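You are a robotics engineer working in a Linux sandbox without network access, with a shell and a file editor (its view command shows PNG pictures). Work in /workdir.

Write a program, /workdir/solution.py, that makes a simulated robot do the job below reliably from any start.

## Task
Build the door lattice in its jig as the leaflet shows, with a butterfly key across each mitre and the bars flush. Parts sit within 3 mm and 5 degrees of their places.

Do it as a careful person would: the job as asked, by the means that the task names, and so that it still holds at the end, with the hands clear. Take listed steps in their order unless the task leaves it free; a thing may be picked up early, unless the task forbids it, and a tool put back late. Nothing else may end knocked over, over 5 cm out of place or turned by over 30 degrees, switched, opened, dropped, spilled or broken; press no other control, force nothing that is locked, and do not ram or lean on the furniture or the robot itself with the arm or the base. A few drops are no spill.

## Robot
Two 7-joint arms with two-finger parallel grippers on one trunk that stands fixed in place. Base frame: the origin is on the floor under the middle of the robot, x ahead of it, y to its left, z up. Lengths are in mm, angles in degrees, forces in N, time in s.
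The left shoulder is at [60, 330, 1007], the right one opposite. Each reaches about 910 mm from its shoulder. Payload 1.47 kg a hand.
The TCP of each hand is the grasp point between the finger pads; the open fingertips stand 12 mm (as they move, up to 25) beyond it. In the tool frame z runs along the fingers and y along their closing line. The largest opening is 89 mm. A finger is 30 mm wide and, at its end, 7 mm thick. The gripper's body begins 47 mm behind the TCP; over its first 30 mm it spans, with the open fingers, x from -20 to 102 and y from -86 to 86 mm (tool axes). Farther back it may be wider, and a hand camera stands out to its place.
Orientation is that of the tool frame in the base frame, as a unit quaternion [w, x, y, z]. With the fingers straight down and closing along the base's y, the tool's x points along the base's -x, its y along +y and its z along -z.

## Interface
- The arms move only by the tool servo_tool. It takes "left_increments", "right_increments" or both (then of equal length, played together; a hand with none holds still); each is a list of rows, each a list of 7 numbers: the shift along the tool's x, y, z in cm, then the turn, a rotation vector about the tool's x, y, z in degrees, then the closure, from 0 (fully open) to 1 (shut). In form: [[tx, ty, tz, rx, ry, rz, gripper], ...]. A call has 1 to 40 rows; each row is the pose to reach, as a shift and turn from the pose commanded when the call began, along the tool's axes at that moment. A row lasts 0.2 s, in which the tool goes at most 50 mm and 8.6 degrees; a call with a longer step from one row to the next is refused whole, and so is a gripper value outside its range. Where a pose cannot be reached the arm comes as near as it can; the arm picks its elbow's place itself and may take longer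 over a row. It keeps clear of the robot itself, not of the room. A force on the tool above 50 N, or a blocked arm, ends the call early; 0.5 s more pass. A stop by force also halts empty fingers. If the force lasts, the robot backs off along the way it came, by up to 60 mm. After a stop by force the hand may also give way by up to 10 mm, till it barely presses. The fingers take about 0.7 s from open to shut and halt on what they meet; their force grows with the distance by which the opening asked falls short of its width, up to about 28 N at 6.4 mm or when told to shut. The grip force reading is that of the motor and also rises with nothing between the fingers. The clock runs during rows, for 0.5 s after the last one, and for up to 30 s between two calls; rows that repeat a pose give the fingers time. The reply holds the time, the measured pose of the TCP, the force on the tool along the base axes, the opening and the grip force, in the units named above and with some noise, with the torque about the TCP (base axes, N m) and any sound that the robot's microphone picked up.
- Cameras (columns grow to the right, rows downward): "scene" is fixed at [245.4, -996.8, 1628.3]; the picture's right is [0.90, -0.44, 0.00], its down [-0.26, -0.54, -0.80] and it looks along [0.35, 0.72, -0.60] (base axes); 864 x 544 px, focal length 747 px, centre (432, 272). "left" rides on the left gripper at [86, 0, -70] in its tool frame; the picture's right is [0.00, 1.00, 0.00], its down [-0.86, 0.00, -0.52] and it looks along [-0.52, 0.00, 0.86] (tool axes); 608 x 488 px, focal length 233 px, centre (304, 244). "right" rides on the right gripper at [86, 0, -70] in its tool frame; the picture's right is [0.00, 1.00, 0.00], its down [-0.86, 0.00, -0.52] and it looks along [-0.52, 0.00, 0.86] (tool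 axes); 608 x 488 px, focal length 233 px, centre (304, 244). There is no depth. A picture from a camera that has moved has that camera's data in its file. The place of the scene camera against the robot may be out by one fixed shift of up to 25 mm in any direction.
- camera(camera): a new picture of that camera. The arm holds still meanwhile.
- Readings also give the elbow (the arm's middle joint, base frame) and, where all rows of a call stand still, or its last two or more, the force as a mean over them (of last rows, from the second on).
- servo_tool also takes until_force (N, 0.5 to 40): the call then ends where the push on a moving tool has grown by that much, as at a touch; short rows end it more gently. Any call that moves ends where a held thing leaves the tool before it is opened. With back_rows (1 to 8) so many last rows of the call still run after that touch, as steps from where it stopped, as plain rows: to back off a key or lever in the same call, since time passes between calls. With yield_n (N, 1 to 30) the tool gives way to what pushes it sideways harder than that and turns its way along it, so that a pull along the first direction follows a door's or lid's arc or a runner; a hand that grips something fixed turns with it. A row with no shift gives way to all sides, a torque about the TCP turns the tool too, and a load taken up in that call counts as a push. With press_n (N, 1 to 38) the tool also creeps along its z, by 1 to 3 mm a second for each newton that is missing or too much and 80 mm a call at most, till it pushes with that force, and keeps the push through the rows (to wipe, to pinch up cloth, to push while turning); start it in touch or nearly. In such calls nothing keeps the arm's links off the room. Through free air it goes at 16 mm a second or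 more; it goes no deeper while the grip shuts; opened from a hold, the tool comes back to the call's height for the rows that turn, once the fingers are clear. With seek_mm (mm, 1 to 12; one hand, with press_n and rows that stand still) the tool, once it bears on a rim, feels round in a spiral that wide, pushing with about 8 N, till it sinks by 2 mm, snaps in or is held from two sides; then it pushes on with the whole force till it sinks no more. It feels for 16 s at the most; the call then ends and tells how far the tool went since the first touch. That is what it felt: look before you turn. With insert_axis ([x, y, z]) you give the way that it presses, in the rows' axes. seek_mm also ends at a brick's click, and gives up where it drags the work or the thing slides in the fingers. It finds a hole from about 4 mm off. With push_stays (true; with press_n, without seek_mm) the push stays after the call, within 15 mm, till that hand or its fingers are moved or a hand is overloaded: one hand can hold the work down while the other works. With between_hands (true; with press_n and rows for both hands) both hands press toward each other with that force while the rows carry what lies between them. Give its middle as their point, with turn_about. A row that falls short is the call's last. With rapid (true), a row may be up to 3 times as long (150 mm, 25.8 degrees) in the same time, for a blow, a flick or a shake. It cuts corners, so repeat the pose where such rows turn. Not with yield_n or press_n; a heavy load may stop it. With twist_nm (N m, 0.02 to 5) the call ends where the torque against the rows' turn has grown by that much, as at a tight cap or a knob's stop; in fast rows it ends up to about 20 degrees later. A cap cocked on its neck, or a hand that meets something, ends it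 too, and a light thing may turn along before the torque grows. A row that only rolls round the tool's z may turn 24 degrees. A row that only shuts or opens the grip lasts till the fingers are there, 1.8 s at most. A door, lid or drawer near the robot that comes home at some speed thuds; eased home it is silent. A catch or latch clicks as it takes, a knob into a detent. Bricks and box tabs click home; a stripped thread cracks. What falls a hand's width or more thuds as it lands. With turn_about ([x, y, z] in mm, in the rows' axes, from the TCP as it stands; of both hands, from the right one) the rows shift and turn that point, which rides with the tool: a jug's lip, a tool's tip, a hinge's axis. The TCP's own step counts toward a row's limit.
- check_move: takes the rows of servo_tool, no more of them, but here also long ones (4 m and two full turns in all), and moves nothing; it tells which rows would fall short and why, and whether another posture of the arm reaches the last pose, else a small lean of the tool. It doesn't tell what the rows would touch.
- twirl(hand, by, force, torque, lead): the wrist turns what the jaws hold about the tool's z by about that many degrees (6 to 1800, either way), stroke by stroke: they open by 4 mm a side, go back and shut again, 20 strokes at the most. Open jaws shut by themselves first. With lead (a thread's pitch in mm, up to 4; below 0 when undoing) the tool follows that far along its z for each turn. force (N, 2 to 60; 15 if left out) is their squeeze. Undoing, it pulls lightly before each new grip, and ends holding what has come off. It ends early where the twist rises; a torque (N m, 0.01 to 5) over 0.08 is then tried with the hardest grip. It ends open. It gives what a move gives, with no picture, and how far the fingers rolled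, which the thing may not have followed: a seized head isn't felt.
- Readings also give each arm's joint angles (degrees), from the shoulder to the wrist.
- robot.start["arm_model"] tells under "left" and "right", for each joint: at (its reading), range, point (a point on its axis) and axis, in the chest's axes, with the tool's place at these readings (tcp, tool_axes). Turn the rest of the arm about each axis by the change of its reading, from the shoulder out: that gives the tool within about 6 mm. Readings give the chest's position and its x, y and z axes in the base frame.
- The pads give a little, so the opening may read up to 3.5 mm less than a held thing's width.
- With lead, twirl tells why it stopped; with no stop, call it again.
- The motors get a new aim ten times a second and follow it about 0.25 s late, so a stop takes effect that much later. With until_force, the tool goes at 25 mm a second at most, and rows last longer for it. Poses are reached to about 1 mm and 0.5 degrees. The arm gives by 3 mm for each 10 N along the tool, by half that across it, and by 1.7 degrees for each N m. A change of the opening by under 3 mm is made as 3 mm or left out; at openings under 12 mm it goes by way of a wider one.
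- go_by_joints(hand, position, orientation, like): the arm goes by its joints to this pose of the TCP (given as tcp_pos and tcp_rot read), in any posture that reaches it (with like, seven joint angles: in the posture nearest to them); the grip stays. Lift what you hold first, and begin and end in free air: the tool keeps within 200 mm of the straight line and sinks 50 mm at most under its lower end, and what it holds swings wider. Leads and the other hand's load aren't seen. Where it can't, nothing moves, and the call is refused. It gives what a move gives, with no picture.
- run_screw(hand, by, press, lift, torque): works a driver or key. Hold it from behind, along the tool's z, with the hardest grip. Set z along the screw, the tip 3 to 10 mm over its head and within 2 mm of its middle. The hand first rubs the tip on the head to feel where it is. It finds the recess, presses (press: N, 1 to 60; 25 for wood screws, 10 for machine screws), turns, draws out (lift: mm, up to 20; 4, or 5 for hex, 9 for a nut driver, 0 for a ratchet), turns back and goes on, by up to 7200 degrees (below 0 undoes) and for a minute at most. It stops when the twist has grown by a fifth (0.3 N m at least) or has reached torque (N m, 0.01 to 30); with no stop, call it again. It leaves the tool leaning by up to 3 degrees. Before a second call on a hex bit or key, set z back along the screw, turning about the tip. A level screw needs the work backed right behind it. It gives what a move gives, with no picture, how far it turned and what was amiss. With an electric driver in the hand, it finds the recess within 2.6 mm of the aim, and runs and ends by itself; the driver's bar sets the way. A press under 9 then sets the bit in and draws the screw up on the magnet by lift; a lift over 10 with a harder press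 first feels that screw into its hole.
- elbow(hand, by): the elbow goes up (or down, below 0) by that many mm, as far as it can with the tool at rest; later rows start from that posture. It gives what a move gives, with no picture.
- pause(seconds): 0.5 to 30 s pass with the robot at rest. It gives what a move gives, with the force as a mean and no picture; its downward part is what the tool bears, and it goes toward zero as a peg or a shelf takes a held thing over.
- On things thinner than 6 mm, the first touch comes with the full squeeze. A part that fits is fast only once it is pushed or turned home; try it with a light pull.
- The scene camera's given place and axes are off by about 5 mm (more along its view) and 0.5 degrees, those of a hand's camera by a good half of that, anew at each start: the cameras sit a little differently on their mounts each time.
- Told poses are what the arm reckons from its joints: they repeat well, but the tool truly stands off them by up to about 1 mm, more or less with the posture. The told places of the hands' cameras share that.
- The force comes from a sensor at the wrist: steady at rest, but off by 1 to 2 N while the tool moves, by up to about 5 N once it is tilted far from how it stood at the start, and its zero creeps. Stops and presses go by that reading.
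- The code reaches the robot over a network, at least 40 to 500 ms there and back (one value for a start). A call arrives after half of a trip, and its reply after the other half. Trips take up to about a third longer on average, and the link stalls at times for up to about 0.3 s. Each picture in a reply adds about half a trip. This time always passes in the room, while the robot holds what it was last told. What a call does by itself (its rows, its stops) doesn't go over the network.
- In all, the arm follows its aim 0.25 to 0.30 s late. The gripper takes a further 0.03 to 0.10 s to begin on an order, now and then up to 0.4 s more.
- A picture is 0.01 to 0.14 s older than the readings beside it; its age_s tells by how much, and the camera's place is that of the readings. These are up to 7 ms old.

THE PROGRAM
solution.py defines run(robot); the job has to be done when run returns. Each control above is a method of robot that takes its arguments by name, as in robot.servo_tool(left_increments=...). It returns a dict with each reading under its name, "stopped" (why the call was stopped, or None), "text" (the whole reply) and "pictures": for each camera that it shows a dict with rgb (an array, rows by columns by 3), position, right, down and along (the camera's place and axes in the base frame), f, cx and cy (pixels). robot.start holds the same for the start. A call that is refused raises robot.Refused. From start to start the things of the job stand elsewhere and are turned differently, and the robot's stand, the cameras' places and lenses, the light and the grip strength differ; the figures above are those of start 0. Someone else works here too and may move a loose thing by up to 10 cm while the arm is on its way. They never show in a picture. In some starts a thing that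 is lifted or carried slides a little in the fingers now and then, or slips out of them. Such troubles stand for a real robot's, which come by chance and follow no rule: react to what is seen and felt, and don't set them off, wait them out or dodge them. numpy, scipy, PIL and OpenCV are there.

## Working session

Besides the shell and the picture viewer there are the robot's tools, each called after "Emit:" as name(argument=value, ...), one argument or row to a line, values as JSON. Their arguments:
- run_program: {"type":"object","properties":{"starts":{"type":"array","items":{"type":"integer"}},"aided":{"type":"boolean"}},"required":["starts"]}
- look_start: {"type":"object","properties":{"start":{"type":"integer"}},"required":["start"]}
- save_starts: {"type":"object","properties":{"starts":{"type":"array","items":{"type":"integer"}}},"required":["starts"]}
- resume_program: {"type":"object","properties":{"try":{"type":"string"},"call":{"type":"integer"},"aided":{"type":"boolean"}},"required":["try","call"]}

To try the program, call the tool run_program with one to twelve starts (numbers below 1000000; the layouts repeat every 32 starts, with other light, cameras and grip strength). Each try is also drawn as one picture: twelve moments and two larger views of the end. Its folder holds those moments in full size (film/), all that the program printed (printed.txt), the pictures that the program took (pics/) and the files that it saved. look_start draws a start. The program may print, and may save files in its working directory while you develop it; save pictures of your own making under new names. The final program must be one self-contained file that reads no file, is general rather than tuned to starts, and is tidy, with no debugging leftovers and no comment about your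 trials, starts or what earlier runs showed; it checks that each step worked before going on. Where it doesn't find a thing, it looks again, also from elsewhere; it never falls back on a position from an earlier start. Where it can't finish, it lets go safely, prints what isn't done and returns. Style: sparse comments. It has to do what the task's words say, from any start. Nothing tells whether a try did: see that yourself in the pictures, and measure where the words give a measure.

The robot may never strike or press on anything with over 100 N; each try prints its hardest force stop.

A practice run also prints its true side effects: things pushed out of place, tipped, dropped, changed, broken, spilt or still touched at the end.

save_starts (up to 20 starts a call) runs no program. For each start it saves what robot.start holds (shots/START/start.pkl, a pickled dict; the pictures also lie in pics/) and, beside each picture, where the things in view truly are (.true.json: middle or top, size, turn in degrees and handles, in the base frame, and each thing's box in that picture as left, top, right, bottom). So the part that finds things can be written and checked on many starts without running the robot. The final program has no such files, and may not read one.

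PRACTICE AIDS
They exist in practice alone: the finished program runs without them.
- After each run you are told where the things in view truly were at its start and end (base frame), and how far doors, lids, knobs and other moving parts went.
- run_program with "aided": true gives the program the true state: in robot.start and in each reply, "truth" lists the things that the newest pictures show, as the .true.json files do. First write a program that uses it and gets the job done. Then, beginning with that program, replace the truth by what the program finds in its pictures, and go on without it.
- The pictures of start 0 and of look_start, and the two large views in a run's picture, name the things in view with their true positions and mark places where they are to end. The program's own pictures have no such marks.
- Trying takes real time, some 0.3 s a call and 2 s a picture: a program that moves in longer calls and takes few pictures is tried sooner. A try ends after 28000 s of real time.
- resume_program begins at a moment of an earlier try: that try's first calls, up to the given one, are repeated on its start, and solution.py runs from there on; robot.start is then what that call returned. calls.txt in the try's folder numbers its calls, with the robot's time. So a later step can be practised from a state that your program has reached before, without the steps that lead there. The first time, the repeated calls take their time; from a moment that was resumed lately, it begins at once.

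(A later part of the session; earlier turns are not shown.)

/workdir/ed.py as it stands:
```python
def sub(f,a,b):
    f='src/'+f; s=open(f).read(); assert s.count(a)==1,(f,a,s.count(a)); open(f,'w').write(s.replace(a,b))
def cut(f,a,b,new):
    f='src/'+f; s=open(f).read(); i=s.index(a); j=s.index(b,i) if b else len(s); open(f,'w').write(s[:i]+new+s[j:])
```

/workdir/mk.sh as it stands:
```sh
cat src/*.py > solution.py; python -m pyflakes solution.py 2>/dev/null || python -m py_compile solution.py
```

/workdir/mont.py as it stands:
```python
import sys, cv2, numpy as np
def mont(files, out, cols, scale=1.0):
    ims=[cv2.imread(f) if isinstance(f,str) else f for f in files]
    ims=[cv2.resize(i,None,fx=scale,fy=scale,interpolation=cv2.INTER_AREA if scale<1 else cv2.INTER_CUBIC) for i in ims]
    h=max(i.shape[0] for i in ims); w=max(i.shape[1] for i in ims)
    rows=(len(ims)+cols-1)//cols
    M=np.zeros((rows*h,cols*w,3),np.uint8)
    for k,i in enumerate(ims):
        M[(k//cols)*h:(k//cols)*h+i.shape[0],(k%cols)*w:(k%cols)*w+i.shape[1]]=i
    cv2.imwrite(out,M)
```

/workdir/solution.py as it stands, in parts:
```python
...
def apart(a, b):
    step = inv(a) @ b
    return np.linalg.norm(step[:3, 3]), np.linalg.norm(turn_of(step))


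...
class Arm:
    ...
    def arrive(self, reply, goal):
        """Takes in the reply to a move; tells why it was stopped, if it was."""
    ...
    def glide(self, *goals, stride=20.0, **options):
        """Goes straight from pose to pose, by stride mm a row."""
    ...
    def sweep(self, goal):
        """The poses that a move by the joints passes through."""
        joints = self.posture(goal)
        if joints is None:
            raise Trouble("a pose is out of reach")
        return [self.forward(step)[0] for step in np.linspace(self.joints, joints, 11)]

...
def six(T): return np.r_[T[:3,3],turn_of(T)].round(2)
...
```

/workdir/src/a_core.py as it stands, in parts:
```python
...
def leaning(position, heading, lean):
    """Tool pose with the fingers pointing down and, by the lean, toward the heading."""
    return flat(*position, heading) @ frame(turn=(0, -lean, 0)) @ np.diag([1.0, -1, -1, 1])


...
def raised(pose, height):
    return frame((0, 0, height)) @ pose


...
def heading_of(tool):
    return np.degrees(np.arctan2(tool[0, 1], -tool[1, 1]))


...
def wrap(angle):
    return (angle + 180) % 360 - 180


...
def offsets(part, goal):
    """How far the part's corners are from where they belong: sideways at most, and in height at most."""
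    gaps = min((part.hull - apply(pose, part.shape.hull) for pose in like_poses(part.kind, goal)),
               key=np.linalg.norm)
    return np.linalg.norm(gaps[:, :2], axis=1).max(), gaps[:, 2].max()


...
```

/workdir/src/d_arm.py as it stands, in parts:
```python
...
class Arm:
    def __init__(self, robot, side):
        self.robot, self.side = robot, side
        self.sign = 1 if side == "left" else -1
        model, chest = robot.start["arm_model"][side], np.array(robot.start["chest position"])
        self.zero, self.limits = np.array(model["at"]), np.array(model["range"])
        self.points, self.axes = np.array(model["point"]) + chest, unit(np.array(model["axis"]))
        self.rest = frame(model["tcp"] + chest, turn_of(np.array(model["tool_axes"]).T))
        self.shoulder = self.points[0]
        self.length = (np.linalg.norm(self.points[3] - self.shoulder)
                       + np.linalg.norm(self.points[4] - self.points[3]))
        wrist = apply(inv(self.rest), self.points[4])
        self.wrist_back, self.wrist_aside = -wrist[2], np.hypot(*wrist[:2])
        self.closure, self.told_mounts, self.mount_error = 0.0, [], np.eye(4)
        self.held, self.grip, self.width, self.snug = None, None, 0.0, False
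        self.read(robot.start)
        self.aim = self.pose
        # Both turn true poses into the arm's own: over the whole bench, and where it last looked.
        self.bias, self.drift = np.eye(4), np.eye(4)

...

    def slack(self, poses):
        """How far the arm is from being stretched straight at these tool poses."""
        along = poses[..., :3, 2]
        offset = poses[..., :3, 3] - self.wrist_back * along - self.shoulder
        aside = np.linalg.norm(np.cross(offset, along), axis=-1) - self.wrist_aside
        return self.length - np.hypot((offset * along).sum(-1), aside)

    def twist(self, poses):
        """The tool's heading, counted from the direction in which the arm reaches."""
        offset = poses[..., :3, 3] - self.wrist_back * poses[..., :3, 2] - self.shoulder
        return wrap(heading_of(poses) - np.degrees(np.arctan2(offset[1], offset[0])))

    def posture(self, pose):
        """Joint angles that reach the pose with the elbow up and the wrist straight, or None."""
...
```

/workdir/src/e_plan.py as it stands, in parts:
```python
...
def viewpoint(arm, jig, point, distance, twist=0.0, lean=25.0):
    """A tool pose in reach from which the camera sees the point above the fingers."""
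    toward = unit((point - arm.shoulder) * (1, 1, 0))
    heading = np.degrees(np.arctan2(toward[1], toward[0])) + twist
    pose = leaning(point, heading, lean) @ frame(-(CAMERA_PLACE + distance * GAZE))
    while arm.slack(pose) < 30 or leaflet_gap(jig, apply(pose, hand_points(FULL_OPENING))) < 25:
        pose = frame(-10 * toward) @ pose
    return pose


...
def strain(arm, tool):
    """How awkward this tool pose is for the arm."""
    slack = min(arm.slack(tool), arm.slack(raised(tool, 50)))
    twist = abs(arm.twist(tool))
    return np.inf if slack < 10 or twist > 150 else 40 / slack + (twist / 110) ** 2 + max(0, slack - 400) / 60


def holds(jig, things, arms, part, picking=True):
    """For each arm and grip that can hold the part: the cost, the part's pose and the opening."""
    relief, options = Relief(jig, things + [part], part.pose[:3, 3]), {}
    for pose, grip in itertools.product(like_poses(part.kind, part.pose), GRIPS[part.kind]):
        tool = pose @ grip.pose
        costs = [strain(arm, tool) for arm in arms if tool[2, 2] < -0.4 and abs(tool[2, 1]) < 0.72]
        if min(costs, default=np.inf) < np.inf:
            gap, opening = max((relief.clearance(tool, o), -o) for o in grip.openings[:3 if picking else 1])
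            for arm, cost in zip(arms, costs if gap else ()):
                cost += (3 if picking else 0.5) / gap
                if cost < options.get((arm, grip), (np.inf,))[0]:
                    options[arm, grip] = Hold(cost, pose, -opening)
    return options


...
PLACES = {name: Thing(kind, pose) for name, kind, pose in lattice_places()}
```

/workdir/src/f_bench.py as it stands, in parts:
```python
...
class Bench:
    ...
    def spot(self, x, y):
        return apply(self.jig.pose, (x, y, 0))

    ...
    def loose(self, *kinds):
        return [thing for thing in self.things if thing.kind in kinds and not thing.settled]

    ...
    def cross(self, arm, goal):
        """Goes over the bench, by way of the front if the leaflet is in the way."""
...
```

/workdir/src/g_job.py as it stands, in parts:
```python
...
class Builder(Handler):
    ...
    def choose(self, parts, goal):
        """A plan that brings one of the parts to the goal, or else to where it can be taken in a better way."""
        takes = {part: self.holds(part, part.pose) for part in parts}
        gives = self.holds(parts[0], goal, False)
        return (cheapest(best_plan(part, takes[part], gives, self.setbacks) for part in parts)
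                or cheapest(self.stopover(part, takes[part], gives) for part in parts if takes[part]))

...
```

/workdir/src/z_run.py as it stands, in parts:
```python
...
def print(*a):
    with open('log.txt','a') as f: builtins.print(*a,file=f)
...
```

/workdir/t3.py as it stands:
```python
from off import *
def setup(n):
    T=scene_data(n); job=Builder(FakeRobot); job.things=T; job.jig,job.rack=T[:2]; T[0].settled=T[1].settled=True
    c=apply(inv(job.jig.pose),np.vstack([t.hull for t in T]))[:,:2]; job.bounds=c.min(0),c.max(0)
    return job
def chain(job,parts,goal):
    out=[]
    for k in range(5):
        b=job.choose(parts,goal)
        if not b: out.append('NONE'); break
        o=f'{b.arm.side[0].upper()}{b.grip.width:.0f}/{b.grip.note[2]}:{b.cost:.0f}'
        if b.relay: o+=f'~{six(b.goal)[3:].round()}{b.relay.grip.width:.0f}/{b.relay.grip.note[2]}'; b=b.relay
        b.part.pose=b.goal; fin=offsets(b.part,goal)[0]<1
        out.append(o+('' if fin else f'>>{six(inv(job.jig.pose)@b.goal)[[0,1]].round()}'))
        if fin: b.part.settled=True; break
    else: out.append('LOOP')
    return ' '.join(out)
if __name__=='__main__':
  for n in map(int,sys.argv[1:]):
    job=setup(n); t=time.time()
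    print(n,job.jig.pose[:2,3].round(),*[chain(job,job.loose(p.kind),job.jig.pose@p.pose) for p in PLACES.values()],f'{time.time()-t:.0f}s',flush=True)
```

```bash
cd /workdir && cat > t13.py <<'EOF'
from off import *
arm=Arm(FakeRobot,'right')
arm.joints=np.array([9.9, 2.9, -2.9, 143.6, 111.6, 13.0, -126.9])
for k in range(9):
    s=k/8
    p=leaning(np.array([515.9,-291.1,835.3])*(1-s)+s*np.array([821.47,-169.84,835.45]),26.2*(1-s)-44.8*s,40)
    print(k,arm.twist(p).round(),arm.slack(p).round(),arm.posture(p))
print(arm.points,arm.axes,arm.zero,arm.wrist_back,arm.wrist_aside)
EOF
OMP_NUM_THREADS=1 python t13.py
```

```text
0 32.0 396.0 [   7.05    2.88   -0.14  143.68  111.55   13.21 -127.09]
1 16.0 364.0 [-17.97  13.37  13.71 149.85 -30.17 -23.19   9.  ]
2 2.0 327.0 [  5.41  16.45   0.98 144.19  -3.23 -20.65   1.23]
3 -12.0 286.0 [ 28.68  22.6  -14.98 134.72  19.46 -16.02  -3.37]
4 -25.0 240.0 [ 47.78  32.04 -37.6  125.39  -0.41  -7.74  30.56]
5 -36.0 191.0 [ 25.32  32.28 -17.05 107.79 -60.67  12.41  88.48]
6 -47.0 137.0 [ 24.13  39.18 -12.06  95.19 -51.44  24.43  87.43]
7 -58.0 79.0 [ 24.65  48.86 -10.25  77.92 -42.9   37.17  86.56]
8 -68.0 19.0 [ 24.15  64.72  -8.72  49.11 -35.59  54.38  84.5 ]
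[[  60.  -329.8 1006.9]
 [  60.  -329.8 1006.9]
 [  21.3 -501.8 1240.9]
 [  64.1 -481.1 1263.2]
 [ 347.1 -275.9 1296.6]
 [ 347.1 -275.9 1296.6]
 [ 404.3 -225.6 1199.7]] [[ 0.    0.    1.  ]
 [-0.98  0.22  0.  ]
 [-0.13 -0.59  0.8 ]
 [-0.56  0.71  0.43]
 [ 0.75  0.66 -0.11]
 [-0.66  0.75 -0.  ]
 [ 0.    0.   -1.  ]] [  77.32  -36.99  -45.17  124.69  -25.51   83.81 -138.51] 246.85389181437472 75.97299583468347
```

```bash
cd /workdir && cat > tmp/probe.py <<'EOF'

def run(robot):
    import builtins
    P=builtins.print
    try:
        arm=Arm(robot,'right')
        def go(goal,like,tag):
            x,y,z,w=(float(v) for v in Rotation.from_matrix(goal[:3,:3]).as_quat())
            try:
                r=robot.go_by_joints(hand='right',position=goal[:3,3].tolist(),orientation=[w,x,y,z],**({'like':[float(v) for v in like]} if like is not None else {}))
                arm.arrive(r,goal); P(tag,'ok',np.round(like,0) if like is not None else None,arm.joints,r['stopped']); return True
            except robot.Refused as e: P(tag,'refused',np.round(like,0) if like is not None else None,e)
        def at(s,dz=0,lean=40): return leaning(np.array([515.9,-291.1,835.3+dz])*(1-s)+s*np.array([821.47,-169.84,835.45+dz]),26.2*(1-s)-44.8*s,lean)
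        def info(g):
            ps=arm.sweep(g); P('  z',np.array([p[2,3] for p in ps]).round(),'tilt',np.array([np.degrees(np.arccos(-p[2,2])) for p in ps]).round())
        for s in (1/8,1/4,.5,1):
            info(at(s))
            if go(at(s),arm.posture(at(s)),s): break
        for k in range(1,9):
            arm.glide(at(k/8),stride=30); P(k,arm.joints,apart(arm.pose,at(k/8)))
        for dz,lean,s in ((0,40,.75),(100,40,.75),(100,10,.5),(200,10,.3),(200,0,.1)):
            g=at(s,dz,lean); info(g)
            if go(g,arm.posture(g),(dz,lean,s)): break
            arm.glide(g,stride=30); P(arm.joints,apart(arm.pose,g)); info(g)
            if go(g,arm.posture(g),(dz,lean,s,'same')): break
    except Exception: P(traceback.format_exc())
EOF
sh mk.sh; cat tmp/probe.py >> solution.py
```

```text
(no output)
```

Emit:
resume_program(
  try="023_start6",
  call=259,
)

```text
start 6: the program ran to its end; ended at 381 s after 13 calls; force stops 0; side effects: none; picture: runs/025_start6/film.png
truly, at the start (base frame, mm): 
truly, at the end (base frame, mm): 
  z [836. 826. 821. 821. 823. 827. 831. 834. 836. 836. 835.] tilt [40. 34. 30. 28. 28. 29. 31. 34. 36. 38. 40.]
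0.125 refused [-18.  13.  13. 150. -30. -23.   9.] it found no way there; nothing moved
  z [836. 826. 821. 819. 820. 823. 827. 830. 834. 835. 835.] tilt [40. 35. 31. 29. 28. 29. 31. 33. 36. 38. 40.]
0.25 refused [  6.  16.   1. 144.  -3. -21.   1.] it found no way there; nothing moved
  z [836. 827. 820. 817. 816. 817. 820. 825. 829. 833. 835.] tilt [40. 36. 32. 29. 28. 28. 29. 31. 34. 37. 40.]
0.5 refused [ 48.  32. -38. 125.  -1.  -8.  31.] it found no way there; nothing moved
  z [836. 853. 865. 868. 865. 855. 842. 830. 822. 823. 835.] tilt [40. 42. 41. 39. 34. 27. 20. 15. 17. 27. 40.]
1 ok [ 24.  65.  -9.  49. -36.  54.  84.] [ 25.4  64.6 -11.5  49.9 -33.2  53.2  84.1] None
1 [ -46.7   20.1   47.2  126.3 -166.    -2.1  142.5] (np.float64(0.3153123451438896), np.float64(0.30110436869152085))
2 [ -19.9   19.4   20.8  122.  -139.6   -0.5  128.7] (np.float64(0.2742033916639343), np.float64(0.11620872517097963))
3 [  -0.8   21.8    3.   119.3 -109.5    2.5  110.8] (np.float64(0.2807078107214037), np.float64(0.2896581992891817))
4 [  6.6  25.8  -0.4 114.7 -88.    9.8 100.2] (np.float64(0.2806243040080433), np.float64(0.19051412039778762))
5 [  8.3  31.5   2.7 106.2 -74.1  19.8  95.2] (np.float64(0.6199168290988704), np.float64(0.23865404145866984))
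6 [ 10.7  39.    4.9  93.7 -64.4  30.8  93.2] (np.float64(0.4314944959093745), np.float64(0.36016145863197324))
7 [ 14.   48.9   5.7  76.5 -56.7  43.2  91.8] (np.float64(0.6954652219916236), np.float64(0.31612260398375464))
8 [ 17.9  64.9   5.7  48.1 -49.5  58.2  88.2] (np.float64(0.7134423592694862), np.float64(0.20309326748206974))
  z [834. 836. 837. 837. 838. 838. 838. 837. 837. 836. 835.] tilt [40. 41. 41. 42. 42. 42. 42. 42. 41. 41. 40.]
(0, 40, 0.75) ok [ 24.  39. -12.  95. -51.  24.  87.] [ 25.   39.3 -13.   95.3 -51.   24.4  87.3] None
```

```bash
cd /workdir && grep -c "refused" runs/0[12]*/log.txt | grep -v ":0"; grep -l "out of reach" runs/0[12]*/log.txt; cat par.sh; cat > t14.py <<'EOF'
from t3 import *
import off
rec=[]
for n in map(int,sys.argv[1:]):
    job=setup(n); out=[]
    for name,p in PLACES.items():
        goal=job.jig.pose@p.pose
        for k in range(4):
            b=job.choose(job.loose(p.kind),goal)
            for tag,pose in (('t',b.start),('g',b.goal)):
                for h in (0,60):
                    j=b.arm.posture(raised(pose@b.grip.pose,h))
                    if j is None or j[5]<25 or abs(j[4])>70: out.append(f'{name} {tag}{h} l{b.grip.note[2]} {None if j is None else j[[2,4,5]].round()}')
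            b.part.pose=b.goal
            if offsets(b.part,goal)[0]<1: b.part.settled=True; break
    for arm in job.arms:
        for a in ((0, 22), (50, 35), (115, 5), (0, 52), (-50, 35), (-115, 5), (0, -8)):
            j=arm.posture(viewpoint(arm,job.jig,job.spot(-20,0),260,*a))
            if j is None or j[5]<25 or abs(j[4])>70: out.append(f'cal{a} {None if j is None else j[[2,4,5]].round()}')
    print(n,job.jig.pose[:2,3].round(),'; '.join(out),flush=True)
EOF
(OMP_NUM_THREADS=1 python t14.py 0 3 6 15 & OMP_NUM_THREADS=1 python t14.py 5 9 16 29; wait) | cut -c1-900
```

```text
runs/016_start11/log.txt:5
runs/016_start14/log.txt:1
runs/016_start7/log.txt:3
runs/020_start0/log.txt:3
runs/020_start1/log.txt:1
runs/022_start0/log.txt:3
runs/022_start1/log.txt:1
runs/022_start10/log.txt:1
runs/022_start24/log.txt:5
runs/022_start4/log.txt:1
runs/022_start8/log.txt:4
runs/023_start29/log.txt:2
runs/023_start3/log.txt:15
runs/023_start6/log.txt:22
runs/023_start3/log.txt
runs/023_start6/log.txt
export OMP_NUM_THREADS=1; (python $1 $(seq 0 15) > tmp/a.txt 2>&1 &  python $1 $(seq 16 31) > tmp/b.txt 2>&1; wait); cat tmp/a.txt tmp/b.txt
0 [721.  80.] near rail t0 l20 [ 3.  8. 21.]; right rail t0 l30 [ 8. 20. 23.]; right rail g0 l30 [ -8. -23.  25.]; left rail t0 l20 [ -7. -20.  16.]; left rail t60 l20 [ -4. -19.  24.]; left rail g0 l20 [-3. -7. 22.]; far left key t0 l40 [-27. -26.   4.]; far left key t60 l40 [-17. -39.  12.]; far right key t0 l40 [-18.  32. -28.]; far right key t60 l40 [   0. -107.   11.]; far right key g0 l40 [11. 27. 21.]; near left key t0 l20 [-10. -38.   7.]; near left key t60 l20 [ -1. -26.  17.]; near right key t0 l30 [ 4. 11. 24.]; near right key g0 l30 [16. 21.  4.]; near right key g60 l30 [ 7. 26. 13.]; lower bar 1 t0 l45 [-51.  13. -16.]; lower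 bar 1 t60 l45 [ -3. -97.  24.]; lower bar 1 g0 l45 [-25. -28.   5.]; lower bar 1 g60 l45 [-18. -36.  12.]; lower bar 3 t0 l30 [ -7. -10.   8.]; lower bar 3 t60 l30 [ -5. -11.  14.]; lower bar 4 t0 l30 [ -8. -12.   9.]; lower bar 4 t60 l30 [ -6. -14.  16
5 [621. -20.] near rail t0 l20 [-4. -9. 10.]; near rail t60 l20 [-2. -9. 19.]; far rail t0 l20 [-1. -2. 13.]; far rail t60 l20 [-1. -2. 21.]; left rail t0 l20 [ -8. -23.  16.]; left rail t60 l20 [ -4. -21.  24.]; left rail g0 l20 [ -6. -17.  18.]; far left key t0 l20 [2. 5. 7.]; far left key t60 l20 [ 1.  5. 16.]; near right key t0 l10 [ 1.  3. 16.]; lower bar 1 t0 l20 [ -4. -10.  13.]; lower bar 1 t60 l20 [-2. -9. 21.]; lower bar 2 t0 l20 [-1. -2. 11.]; lower bar 2 t60 l20 [-0. -2. 19.]; lower bar 3 t0 l20 [-2. -5. 11.]; lower bar 3 t60 l20 [-1. -5. 19.]; lower bar 4 t0 l20 [ -3. -50.  22.]; upper bar 1 t0 l20 [ 1.  1. 11.]; upper bar 1 t60 l20 [ 0.  1. 19.]; upper bar 2 t0 l20 [ 2.  4. 11.]; upper bar 2 t60 l20 [ 1.  4. 19.]; upper bar 3 t0 l20 [ 3.  7. 12.]; upper bar 3 t60 l20 [ 1.  6. 20.]; upper bar 3 g0 l20 [ -6. -18.  22.]; upper bar 4 t0 l20 [ 4.  9. 13.]; upper bar 4 t60 l20 [ 
3 [671.  30.] near rail t0 l20 [-2. -5.  9.]; near rail t60 l20 [-1. -5. 17.]; right rail t0 l20 [ 3.  7. 20.]; left rail t0 l20 [-2. -4. 12.]; left rail t60 l20 [-1. -4. 20.]; left rail g0 l20 [ -4. -12.  20.]; far left key t0 l30 [12. 79.  9.]; far left key t60 l30 [ 4. 60. 15.]; far right key g0 l40 [ 9. 18. 16.]; far right key g60 l40 [ 7. 18. 21.]; near right key g0 l30 [30. 25. -2.]; near right key g60 l30 [ 6. 42. 11.]; lower bar 1 t0 l40 [ -8.   9. -18.]; lower bar 1 t60 l40 [-14.   5. -10.]; lower bar 2 t0 l30 [-10.  -8.   1.]; lower bar 2 t60 l30 [ -7. -14.   8.]; lower bar 3 t0 l20 [-3. -8. 19.]; lower bar 4 t0 l20 [ -4. -10.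  20.]; upper bar 1 t0 l20 [-0. -0. 16.]; upper bar 1 t60 l20 [-0. -0. 23.]; upper bar 2 t0 l20 [-1. -3. 16.]; upper bar 2 t60 l20 [-1. -3. 24.]; upper bar 3 t0 l20 [ 1.  2. 16.]; upper bar 3 t60 l20 [ 0.  2. 23.]; upper bar 4 t0 l20 [ 2.  4. 17.]; upper b
9 [621.  79.] near rail t0 l20 [-0. -0. 16.]; near rail t60 l20 [-0. -0. 23.]; far rail t0 l20 [ 5. 11. 12.]; far rail t60 l20 [ 2. 11. 20.]; left rail t0 l20 [-4. -7.  2.]; left rail t60 l20 [-1. -6. 13.]; left rail g0 l20 [ -5. -13.  12.]; left rail g60 l20 [ -2. -12.  21.]; far left key t0 l20 [ 6. 20. 23.]; near left key t0 l20 [ 6. 56.  4.]; near left key t60 l20 [-2. 26. 13.]; near right key t0 l10 [ 0. 11. 12.]; lower bar 1 t0 l30 [-17.  -5.  -4.]; lower bar 1 t60 l30 [-11. -23.   5.]; lower bar 2 t0 l20 [ -5. -12.  14.]; lower bar 2 t60 l20 [ -3. -11.  22.]; lower bar 3 t0 l20 [ -5. -13.  16.]; lower bar 3 t60 l20 [ -3. -13.  24.]; lower bar 4 t0 l20 [ -6. -16.  20.]; upper bar 1 t0 l20 [ 0.  1. 10.]; upper bar 1 t60 l20 [ 0.  1. 19.]; upper bar 2 t0 l20 [-1. -2. 11.]; upper bar 2 t60 l20 [-0. -2. 19.]; upper bar 3 t0 l20 [-2. -5. 11.]; upper bar 3 t60 l20 [-1. -5. 19.]; upper ba
16 [720.  30.] near rail t0 l20 [-1. -2. 23.]; left rail t0 l20 [ -5. -14.  21.]; left rail g0 l20 [-3. -9. 25.]; far left key t0 l40 [-29.   7. -10.]; far left key t60 l40 [-33. -19.  -3.]; far left key g0 l40 [13. 36. 23.]; far right key t0 l40 [ 3. 95. 27.]; far right key t60 l40 [ 2. 82. 28.]; far right key g0 l40 [12. 31. 21.]; near right key t0 l20 [5. 7. 1.]; near right key t60 l20 [ 0.  6. 12.]; near right key g0 l20 [ 5. 16. 19.]; lower bar 1 g0 l45 [-17. -37.  16.]; lower bar 1 g60 l45 [-13. -37.  20.]; lower bar 2 t0 l40 [ -8.   9. -17.]; lower bar 2 t60 l40 [-14.   4. -10.]; lower bar 3 t0 l30 [-6. -8.  7.]; lower bar 3 t60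 l30 [ -4. -10.  13.]; upper bar 1 t0 l30 [2. 2. 5.]; upper bar 1 t60 l30 [ 1.  2. 12.]; upper bar 2 t0 l30 [4. 4. 5.]; upper bar 2 t60 l30 [ 3.  6. 12.]; upper bar 3 t0 l20 [-0. -0. 22.]; upper bar 4 t0 l20 [-1. -2. 22.]; cal(0, 52) [ -0.   0. -40.]; cal(0
6 [722. -70.] near rail t0 l20 [ 3.  7. 19.]; right rail t0 l40 [-27.   7. -10.]; right rail t60 l40 [-31. -14.  -4.]; far rail g0 l20 [ 7. 16. 12.]; far rail g60 l20 [ 3. 15. 20.]; far rail t0 l26 [ 5. 12. 24.]; far left key t0 l40 [  0.  -2. -35.]; far left key t60 l40 [  0.  -3. -24.]; far right key t0 l40 [ -3. 128.  18.]; far right key t60 l40 [ -0. 110.  13.]; near left key t0 l20 [ 9. 36. 12.]; near left key t60 l20 [ 3. 28. 21.]; near right key g0 l20 [ 6. 24. 20.]; lower bar 2 t0 l30 [-0. -0.  5.]; lower bar 2 t60 l30 [-0. -0. 12.]; lower bar 3 t0 l20 [-1. -2. 23.]; lower bar 4 t0 l20 [ 1.  1. 23.]; upper bar 1 t0 l20 [ 1.  3. 23.]; upper bar 2 t0 l20 [ 2.  4. 24.]; upper bar 3 t0 l20 [ 2.  6. 25.]; cal(0, 52) [ -0.   0. -35.]; cal(0, 52) [ -0.   0. -42.]
29 [721. 132.] near rail t0 l20 [ 1.  2. 21.]; right rail t0 l20 [ 2.  4. 23.]; left rail t0 l20 [-0. -0. 15.]; left rail t60 l20 [-0. -0. 22.]; left rail g0 l20 [-2. -5. 20.]; far left key t0 l40 [13. 69. 22.]; far right key g0 l40 [10. 25. 23.]; near left key g0 l20 [ 6. 28. 21.]; near right key t0 l20 [ 7. 23. 20.]; near right key g0 l20 [ 3.  8. 22.]; lower bar 1 g0 l35 [-10. -17.  11.]; lower bar 1 g60 l35 [ -8. -18.  17.]; lower bar 4 t0 l30 [ -9. -15.  13.]; lower bar 4 t60 l30 [ -6. -16.  19.]; upper bar 1 t0 l40 [ -5.   5. -18.]; upper bar 1 t60 l40 [ -8.   3. -10.]; upper bar 2 t0 l40 [ -9.   3. -11.]; upper bar 2 t60 l40 [-11.  -3.  -5.]; upper bar 3 t0 l40 [-13.   3. -10.]; upper bar 3 t60 l40 [-15.  -6.  -3.]; upper bar 3 g0 l40 [-12. -35.  25.];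 upper bar 4 t0 l30 [ -8. -11.   9.]; upper bar 4 t60 l30 [ -5. -12.  15.]; cal(0, 52) [ -0.   0. -44.]; cal(0, 52) [ -0.   0. -31.
15 [571. -20.] near rail t0 l20 [ -7. -12.   7.]; near rail t60 l20 [ -2. -13.  16.]; near rail g0 l20 [ 6. 34. 24.]; right rail t0 l10 [ 0.  1. 22.]; far rail t0 l20 [-10. -22.   5.]; far rail t60 l20 [ -2. -19.  15.]; left rail t0 l20 [ -4. -11.  23.]; left rail g0 l20 [ -8. -23.  14.]; left rail g60 l20 [ -3. -21.  23.]; far left key t0 l20 [16. 19. -5.]; far left key t60 l20 [-1.  4.  9.]; near left key g0 l10 [ 1.  6. 22.]; near right key t0 l10 [-1. 15. 11.]; near right key g0 l10 [ 1.  9. 21.]; lower bar 1 t0 l20 [-1. -3.  6.]; lower bar 1 t60 l20 [-0. -3. 15.]; lower bar 2 t0 l20 [-3. -7.  6.]; lower bar 2 t60 l20 [-1. -6. 16.]; lower bar 3 t0 l20 [ -5. -10.   7.]; lower bar 3 t60 l20 [ -2. -10.  16.]; lower bar 4 t0 l20 [ 8. 27. 18.]; upper bar 1 t0 l20 [1. 2. 6.]; upper bar 1 t60 l20 [ 0.  2. 15.]; upper bar 2 t0 l20 [3. 6. 6.]; upper bar 2 t60 l20 [ 1.  5. 15.]; upper bar 2 g0
```

```bash
cd /workdir && for f in runs/022_start0 runs/022_start1 runs/022_start10 runs/022_start24 runs/022_start4 runs/022_start8 runs/023_start29 runs/016_start11 runs/016_start7; do echo $f; grep -E "refused|==|mount|tour" $f/log.txt | grep -B1 refused | cut -c1-150; done
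```

```text
runs/022_start0
234 == key right (array([-14.5,   0. ,   9.5]), 0, 40, 15.6, array([0., 0., 0.])) 28.6 6.9 [ 584.71 -263.74  740.7    -0.      0.    -11.62] [830.41 -
248 refused it found no way there; nothing moved [ 597.32 -232.58  837.69]
250 refused it found no way there; nothing moved [ 628.63 -205.59  837.61]
252 refused it found no way there; nothing moved [ 659.98 -178.52  837.07]
runs/022_start1
mount 7 [-0.48  0.08 -2.18 -0.03 -0.07 -0.05  0.42  1.79  1.75  0.04] rms [0.31 0.48 0.95 0.44 0.82 0.27]
46 refused it found no way there; nothing moved [558.33 113.65 854.62]
runs/022_start10
23 refused it found no way there; nothing moved [532.63  49.51 862.33]
runs/022_start24
227 == key right (array([-14.5,   0. ,   9.5]), 0, 40, 15.6, array([0., 0., 0.])) 28.6 6.6 [ 590.77 -299.4   739.51    0.     -0.     22.89] [ 830.05 
243 refused it found no way there; nothing moved [ 633.28 -266.82  836.05]
--
281 == key right (array([ 0. , -7. ,  9.5]), 90, 40, 27.7, array([0., 0., 0.])) 36.3 4.7 [ 562.6  -115.14  739.51    0.     -0.   -109.02] [ 612.05 -1
294 refused it found no way there; nothing moved [ 570.58 -121.73  841.08]
296 refused it found no way there; nothing moved [ 577.32 -124.57  840.71]
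298 refused it found no way there; nothing moved [ 584.01 -128.28  840.7 ]
300 refused it found no way there; nothing moved [ 590.58 -131.37  840.72]
runs/022_start4
mount 7 [ 1.73  0.09 -1.95 -0.03  0.15 -0.25 -0.58 -1.83  0.89  0.34] rms [2.03 2.71 1.89 0.96 1.11 1.37]
50 refused it found no way there; nothing moved [618.31 116.41 858.06]
runs/022_start8
200 == key left (array([ 0. , -7. ,  9.5]), 90, 40, 27.7, array([0., 0., 0.])) 40.7 5.1 [513.45  81.95 739.81  -0.     0.   -93.76] [ 780.15  -79.82  
212 refused it found no way there; nothing moved [535.41  64.64 836.15]
214 refused it found no way there; nothing moved [569.24  45.51 836.12]
216 refused it found no way there; nothing moved [603.08  26.28 836.35]
--
407 == key left (array([ 0, 20,  2]), 90, -30, 27.7, array([0., 0., 0.])) 40.7 10.7 [509.46 -44.41 747.77  73.21 -66.57 -67.46] [562.15 -80.02 761.81 
423 refused it found no way there; nothing moved [495.46 -57.13 834.68]
runs/023_start29
858 == upper bar right (array([53.3,  0. ,  1.8]), 180, 20, np.float64(17.799999999999997), array([90.,  0.,  0.])) 30.799999999999997 8.4 [ 735.73  -
888 refused it found no way there; nothing moved [500.99  28.24 881.55]
890 refused it found no way there; nothing moved [506.69  16.67 873.92]
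runs/016_start11
275 == near right key right (array([ 0. , -7. ,  9.5]), 90, 40, 27.7) 40.7 4.4
287 refused it found no way there; nothing moved [ 457.89 -105.96  835.7 ]
289 refused it found no way there; nothing moved [ 464.25 -110.49  835.64]
291 refused it found no way there; nothing moved [ 470.89 -115.42  836.05]
293 refused it found no way there; nothing moved [ 476.97 -119.55  835.54]
295 refused it found no way there; nothing moved [ 483.36 -124.41  835.58]
runs/016_start7
173 == far left key right (array([0. , 7. , 9.5]), -90, 40, 27.7) 40.7 5.1
189 refused it found no way there; nothing moved [ 586.79 -210.12  835.49]
191 refused it found no way there; nothing moved [ 617.73 -161.71  836.02]
193 refused it found no way there; nothing moved [ 648.44 -113.54  835.39]
```

```bash
cd /workdir && cat > tmp/probe.py <<'EOF'

def run(robot):
    import builtins
    P=builtins.print
    try:
        arm=Arm(robot,'right')
        def go(goal,like,tag):
            x,y,z,w=(float(v) for v in Rotation.from_matrix(goal[:3,:3]).as_quat())
            try:
                r=robot.go_by_joints(hand='right',position=goal[:3,3].tolist(),orientation=[w,x,y,z],**({'like':[float(v) for v in like]} if like is not None else {}))
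                arm.arrive(r,goal); P(tag,'ok',np.round(like,0) if like is not None else None,arm.joints.round(),r['stopped']); return True
            except robot.Refused as e: P(tag,'REFUSED',np.round(like,0) if like is not None else None)
        for x,y in ((520,-290),(600,-260),(680,-230)):
          for z in (836,900):
            for lean in (25,32,40,50):
                g=leaning((x,y,z),10,10); 
                if apart(arm.pose,g)[0]>1 or apart(arm.pose,g)[1]>1:
                    q=Rotation.from_matrix(g[:3,:3]).as_quat()
                    arm.arrive(robot.go_by_joints(hand='right',position=g[:3,3].tolist(),orientation=[float(v) for v in q[[3,0,1,2]]],like=arm.posture(g).tolist()),g)
                g=leaning((x,y,z),10,lean); go(g,arm.posture(g),(x,z,lean))
    except Exception: P(traceback.format_exc())
EOF
sh mk.sh; cat tmp/probe.py >> solution.py
```

```text
(no output)
```

Emit:
resume_program(
  try="023_start6",
  call=259,
)

```text
start 6: the program ran to its end; ended at 370 s after 7 calls; force stops 0; side effects: butterfly key is still touched; picture: runs/026_start6/film.png
truly, at the start (base frame, mm): 
truly, at the end (base frame, mm): 
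(520, 836, 25) ok [  6.   2.   1. 150.  20.   3. -22.] [  4.   2.   3. 150.  19.   3. -21.] None
(520, 836, 32) REFUSED [-19.   5.  13. 152. -43. -11.  29.]
(520, 836, 40) REFUSED [ -2.   8.   1. 159. -16. -26.   6.]
(520, 836, 50) ok [ -1.  16.   1. 161. -11. -47.   0.] [ -2.  16.   1. 161. -12. -47.   1.] None
Traceback (most recent call last):
  File "solution.py", line 1810, in run
    arm.arrive(robot.go_by_joints(hand='right',position=g[:3,3].tolist(),orientation=[float(v) for v in q[[3,0,1,2]]],like=arm.posture(g).tolist()),g)
               ~~~~~~~~~~~~~~~~~~^^^^^^^^^^^^^^^^^^^^^^^^^^^^^^^^^^^^^^^^^^^^^^^^^^^^^^^^^^^^^^^^^^^^^^^^^^^^^^^^^^^^^^^^^^^^^^^^^^^^^^^^^^^^^^^^^^
Refused: it found no way there; nothing moved
```

```bash
cd /workdir && cat > tmp/probe.py <<'EOF'

def run(robot):
    import builtins
    P=builtins.print
    try:
        arm=Arm(robot,'right')
        def go(goal,like,tag):
            x,y,z,w=(float(v) for v in Rotation.from_matrix(goal[:3,:3]).as_quat())
            try:
                r=robot.go_by_joints(hand='right',position=goal[:3,3].tolist(),orientation=[w,x,y,z],**({'like':[float(v) for v in like]} if like is not None else {}))
                arm.arrive(r,goal); P(tag,'ok',np.round(like,0) if like is not None else None,arm.joints.round(),r['stopped']); return True
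            except robot.Refused as e: P(tag,'REFUSED',np.round(like,0) if like is not None else None)
        def info(g):
            ps=arm.sweep(g); P('  z',np.array([p[2,3] for p in ps]).round(),'tilt',np.array([np.degrees(np.arccos(-p[2,2])) for p in ps]).round(), 'bulge',(ps[5][:3,3]-(ps[0][:3,3]+ps[-1][:3,3])/2).round())
        P(arm.joints,six(arm.pose),robot.start['right_elbow'])
        for g in (arm.aim,raised(arm.aim,60),raised(arm.aim,150),leaning((550,-300,1000),0,10),leaning((400,-520,1000),0,10)):
            info(g)
            if go(g,arm.posture(g),six(g)): break
    except Exception: P(traceback.format_exc())
EOF
sh mk.sh; cat tmp/probe.py >> solution.py
```

```text
(no output)
```

Emit:
resume_program(
  try="023_start6",
  call=266,
)

```text
start 6: the program ran to its end; ended at 371 s after 5 calls; force stops 0; side effects: butterfly key is still touched; picture: runs/027_start6/film.png
truly, at the start (base frame, mm): 
truly, at the end (base frame, mm): 
[  23.8   74.    -5.    27.4  149.1  -55.4 -116.8] [ 744.2  -200.8   835.    156.49  -37.88   57.08] [333.1, -215.0, 1037.9]
  z [ 835.  892.  953. 1004. 1031. 1029. 1001.  955.  903.  860.  835.] tilt [40. 56. 68. 76. 78. 75. 66. 56. 45. 39. 40.] bulge [150.  53. 194.]
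[ 744.2  -200.8   835.    156.49  -37.88   57.08] REFUSED [ 24.  39. -12.  95. -52.  24.  88.]
  z [ 835.  897.  963. 1019. 1053. 1058. 1037.  998.  953.  915.  895.] tilt [40. 56. 68. 76. 78. 75. 67. 56. 45. 39. 40.] bulge [148.  55. 193.]
[ 744.2  -200.8   895.    156.49  -37.88   57.08] REFUSED [ 22.  33.  -9.  95. -47.  30.  81.]
  z [ 835.  905.  980. 1045. 1089. 1104. 1094. 1064. 1027.  997.  985.] tilt [40. 56. 69. 77. 79. 76. 68. 57. 46. 39. 40.] bulge [145.  67. 195.]
[ 744.2  -200.8   985.    156.49  -37.88   57.08] REFUSED [ 21.  26.  -6.  92. -40.  39.  71.]
  z [ 835.  909.  985. 1053. 1103. 1130. 1132. 1111. 1076. 1035. 1000.] tilt [40. 54. 64. 72. 74. 72. 65. 54. 41. 25. 10.] bulge [211.  14. 213.]
[ 550.   -300.   1000.    179.32    0.     15.69] REFUSED [  4.  -4.   0. 119.  -1.  55.   4.]
  z [ 835.  918. 1002. 1076. 1132. 1163. 1166. 1144. 1102. 1051. 1000.] tilt [40. 53. 64. 71. 74. 72. 66. 56. 42. 27. 10.] bulge [ 241. -117.  245.]
[ 400.   -520.   1000.    179.32    0.     15.69] REFUSED [-31. -23.  -1. 137.   6.  58. -34.]
```

```bash
cd /workdir && cat > tmp/e.py <<'EOF'
from ed import *
cut('d_arm.py','    def slack(self, poses):','    def twist(self, poses):','''    def stretch(self, pose):
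        """How far the elbow (mm) and the wrist (degrees) are from being straight at this tool pose."""
        along = pose[:3, 2]
        offset = pose[:3, 3] - self.wrist_back * along - self.shoulder
        ahead, aside = offset @ along, np.linalg.norm(np.cross(offset, along)) - self.wrist_aside
        span = np.hypot(ahead, aside)
        cosine = (span ** 2 + self.forearm ** 2 - self.upper_arm ** 2) / (2 * span * self.forearm)
        return self.upper_arm + self.forearm - span, np.degrees(np.arctan2(aside, ahead) - np.arccos(min(cosine, 1)))

''')
sub('d_arm.py','''        self.length = (np.linalg.norm(self.points[3] - self.shoulder)
                       + np.linalg.norm(self.points[4] - self.points[3]))
''','''        self.upper_arm, self.forearm = np.linalg.norm(self.points[[0, 4]] - self.points[3], axis=1)
''')
sub('d_arm.py','''    def twist(self, poses):
        """The tool's heading, counted from the direction in which the arm reaches."""
        offset = poses[..., :3, 3] - self.wrist_back * poses[..., :3, 2] - self.shoulder
        return wrap(heading_of(poses) - np.degrees(np.arctan2(offset[1], offset[0])))''','''    def twist(self, pose):
        """The tool's heading, counted from the direction in which the arm reaches."""
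        offset = pose[:3, 3] - self.wrist_back * pose[:3, 2] - self.shoulder
        return wrap(heading_of(pose) - np.degrees(np.arctan2(offset[1], offset[0])))''')
sub('e_plan.py','arm.slack(pose) < 30','arm.stretch(pose)[0] < 30')
cut('e_plan.py','    slack = min(arm.slack(tool)','def holds(','''    slack, bend = np.minimum(arm.stretch(tool), arm.stretch(raised(tool, 50)))
    twist = abs(arm.twist(tool))
    if slack < 10 or bend < 0 or twist > 150:
        return np.inf
    return 40 / slack + (twist / 110) ** 2 + max(0, slack - 400) / 60 + max(0, 8 - bend) / 8


''')
EOF
python tmp/e.py 2>&1 || PYTHONPATH=. python tmp/e.py; sed -i "s/if j is None or j\[5\]<25 or abs(j\[4\])>70: out.append(f'{name}/if j is None or j[5]<3 or abs(j[4])>60: out.append(f'{b.arm.stretch(raised(pose@b.grip.pose,h))[1]:.0f} {name}/; s/j\[5\]<25 or abs(j\[4\])>70/j[5]<3 or abs(j[4])>60/" t14.py; sed -i "s/            b.part.pose=b.goal$/            b.part.pose=b.goal; out+=['STOP '+name]*k/" t14.py; sh par.sh t14.py | cut -c1-400
```

```text
0 [721.  80.] 9 lower bar 1 t0 l45 [-12. -90.  23.]; 14 lower bar 1 t60 l45 [ -7. -82.  26.]; 12 upper bar 1 t0 l30 [ 1.  1. -1.]; cal(0, 52) [ -0.   0. -42.]; cal(0, 52) [ -0.   0. -34.]
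1 [671.  29.] 5 far left key t0 l30 [-11.   2.  -8.]; 13 far left key t60 l30 [-10. -16.   1.]; 13 lower bar 2 t0 l30 [-10.  -8.   1.]; cal(0, 52) [ -0.   0. -45.]; cal(0, 52) [ -0.   0. -42.]
2 [621. 130.] 8 upper bar 1 t0 l30 [-15.  -4.  -4.]; cal(0, 52) [ -0.   0. -55.]; cal(0, 52) [ -0.   0. -40.]
3 [671.  30.] 8 far left key t0 l30 [12. 79.  9.]; 17 far left key t60 l30 [ 4. 60. 15.]; 10 near right key g0 l30 [30. 25. -2.]; 12 lower bar 2 t0 l30 [-7. -5. -0.]; cal(0, 52) [ -0.   0. -45.]; cal(0, 52) [ -0.   0. -42.]
4 [721.  30.] 19 far right key t0 l40 [ 6. 78. 33.]; 26 far right key t60 l40 [ 4. 69. 36.]; 13 lower bar 2 t0 l30 [-7. -5.  0.]; cal(0, 52) [ -0.   0. -40.]; cal(0, 52) [ -0.   0. -37.]
5 [621. -20.] cal(0, 52) [ -0.   0. -47.]; cal(0, 52) [ -0.   0. -49.]
6 [722. -70.] 5 right rail t0 l40 [-26.   1.  -7.]; 11 right rail t60 l40 [-26. -18.  -1.]; STOP far rail; 12 far left key t0 l40 [33. 21. -0.]; cal(0, 52) [ -0.   0. -35.]; cal(0, 52) [ -0.   0. -42.]
7 [670. -21.] 37 far left key t0 l40 [ 5. 61. 45.]; 11 far right key t0 l30 [16. 68.  9.]; 11 lower bar 1 t0 l30 [-2. -1. -1.]; cal(0, 52) [ -0.   0. -42.]; cal(0, 52) [ -0.   0. -45.]
8 [670.  30.] 8 far left key t0 l30 [-30.  -9.  -5.]; 6 near left key t0 l30 [-43. -14.  -7.]; 15 near left key t60 l30 [ -4. -61.  12.]; 11 near left key g0 l30 [12. 68.  8.]; 13 near right key t0 l20 [-1. -1.  0.]; 12 lower bar 2 t0 l30 [-8. -5. -1.]; cal(0, 52) [ -0.   0. -45.]; cal(0, 52) [ -0.   0. -42.]
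9 [621.  79.] 15 left rail t0 l20 [-4. -7.  2.]; 9 lower bar 1 t0 l30 [-17.  -5.  -4.]; cal(0, 52) [ -0.   0. -52.]; cal(0, 52) [ -0.   0. -43.]
10 [671.  80.] 13 near right key t0 l20 [ 9. 13.  1.]; 14 lower bar 2 t0 l30 [-11.  -9.   1.]; 11 upper bar 1 t0 l30 [ 1.  0. -1.]; cal(0, 52) [ -0.   0. -47.]; cal(0, 52) [ -0.   0. -39.]
11 [621. -20.] cal(0, 52) [ -0.   0. -47.]; cal(0, 52) [ -0.   0. -49.]
12 [621.  30.] 15 far rail t0 l20 [2. 3. 2.]; 15 left rail t0 l20 [-3. -5.  2.]; 11 far right key t0 l20 [-2. -2. -2.]; 10 near left key t0 l20 [-13. -44.  -0.]; cal(0, 52) [ -0.   0. -50.]; cal(0, 52) [ -0.   0. -46.]
13 [671.  80.] 11 upper bar 1 t0 l30 [ 1.  0. -1.]; cal(0, 52) [ -0.   0. -47.]; cal(0, 52) [ -0.   0. -39.]
14 [671. -70.] 11 right rail t0 l30 [-18. -10.  -1.]; 13 far right key t0 l20 [-13. -30.   1.]; 14 near left key t0 l20 [12. 23.  1.]; 12 lower bar 1 t0 l30 [19. 64.  8.]; cal(0, 52) [ -0.   0. -39.]; cal(0, 52) [ -0.   0. -47.]
15 [571. -20.] 8 far left key t0 l20 [16. 19. -5.]; cal(0, 52) [ -0.   0. -51.]; cal(0, 52) [  0.  -0. -54.]
16 [720.  30.] 5 far right key t0 l40 [ 3. 95. 27.]; 14 far right key t60 l40 [ 2. 82. 28.]; 14 near right key t0 l20 [5. 7. 1.]; 13 lower bar 2 t0 l30 [-7. -5.  0.]; cal(0, 52) [ -0.   0. -40.]; cal(0, 52) [ -0.   0. -37.]
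17 [671. 130.] 15 near left key g0 l30 [ 6. 69. 17.]; 9 upper bar 1 t0 l30 [-15.  -5.  -4.]; 15 upper bar 2 t0 l30 [-12. -11.   2.]; cal(0, 52) [ -0.   0. -49.]; cal(0, 52) [ -0.   0. -36.]
18 [721.  29.] 8 far right key t0 l30 [ 3. 85. 17.]; 19 far right key t60 l30 [ 0. 64. 20.]; 17 lower bar 2 t0 l40 [11. 75. 25.]; 23 lower bar 2 t60 l40 [ 7. 67. 28.]; cal(0, 52) [ -0.   0. -40.]; cal(0, 52) [ -0.   0. -37.]
19 [671. -20.] 12 far right key t0 l20 [11. 15. -1.]; 11 near right key t0 l30 [27. 17. -2.]; 10 near right key g0 l30 [15. 65.  6.]; 12 lower bar 1 t0 l30 [-2. -1. -1.]; cal(0, 52) [ -0.   0. -42.]; cal(0, 52) [ -0.   0. -44.]
20 [721.  80.] 7 far right key t0 l40 [37.  4. -6.]; 12 upper bar 1 t0 l30 [ 1.  0. -1.]; cal(0, 52) [ -0.   0. -42.]; cal(0, 52) [ -0.   0. -34.]
21 [671. -20.] 9 right rail t0 l30 [-19.  -6.  -4.]; 9 far left key t0 l40 [ 3. 91. 30.]; 18 far left key t60 l40 [ 1. 78. 32.]; 21 far right key t0 l30 [ 6. 66. 23.]; 12 lower bar 1 t0 l30 [-2. -1. -1.]; cal(0, 52) [ -0.   0. -42.]; cal(0, 52) [ -0.   0. -44.]
22 [671.  80.] STOP left rail; 14 lower bar 2 t0 l30 [-11.  -9.   1.]; 11 upper bar 1 t0 l30 [ 1.  0. -1.]; cal(0, 52) [ -0.   0. -47.]; cal(0, 52) [ -0.   0. -39.]
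23 [671.  80.] 12 near left key t0 l20 [ -4. -61.   6.]; 11 upper bar 1 t0 l30 [ 1.  1. -1.]; cal(0, 52) [ -0.   0. -47.]; cal(0, 52) [ -0.   0. -39.]
24 [721. -20.] STOP right rail; 4 far right key t0 l30 [33. -7. -9.]; 20 near right key t0 l30 [ -9. -62.  20.]; cal(0, 52) [ -0.   0. -38.]; cal(0, 52) [ -0.   0. -40.]
25 [621.  80.] 13 near rail t0 l20 [10. 13.  0.]; cal(0, 52) [ -0.   0. -52.]; cal(0, 52) [ -0.   0. -43.]
26 [721. -20.] 15 far right key t0 l30 [ -9. -68.  16.]; cal(0, 52) [ -0.   0. -38.]; cal(0, 52) [ -0.   0. -40.]
27 [621.  29.] 15 far right key t0 l20 [ -1. -63.  11.]; cal(0, 52) [ -0.   0. -50.]; cal(0, 52) [ -0.   0. -46.]
28 [721.  79.] 13 far left key t0 l40 [-8. -5.  1.]; 12 upper bar 1 t0 l30 [ 1.  1. -1.]; cal(0, 52) [ -0.   0. -42.]; cal(0, 52) [ -0.   0. -34.]
29 [721. 132.] 19 far left key t0 l40 [13. 69. 22.]; 24 far left key t60 l40 [ 9. 63. 27.]; STOP upper bar 1; 13 upper bar 2 t0 l30 [-7. -5.  0.]; cal(0, 52) [ -0.   0. -44.]; cal(0, 52) [ -0.   0. -31.]
30 [721.  30.] 29 far left key t0 l40 [-10. -63.  33.]; 37 far right key t0 l40 [ 5. 61. 44.]; 13 lower bar 2 t0 l30 [-7. -5.  0.]; cal(0, 52) [ -0.   0. -40.]; cal(0, 52) [ -0.   0. -37.]
31 [621.  79.] cal(0, 52) [ -0.   0. -52.]; cal(0, 52) [ -0.   0. -43.]
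```

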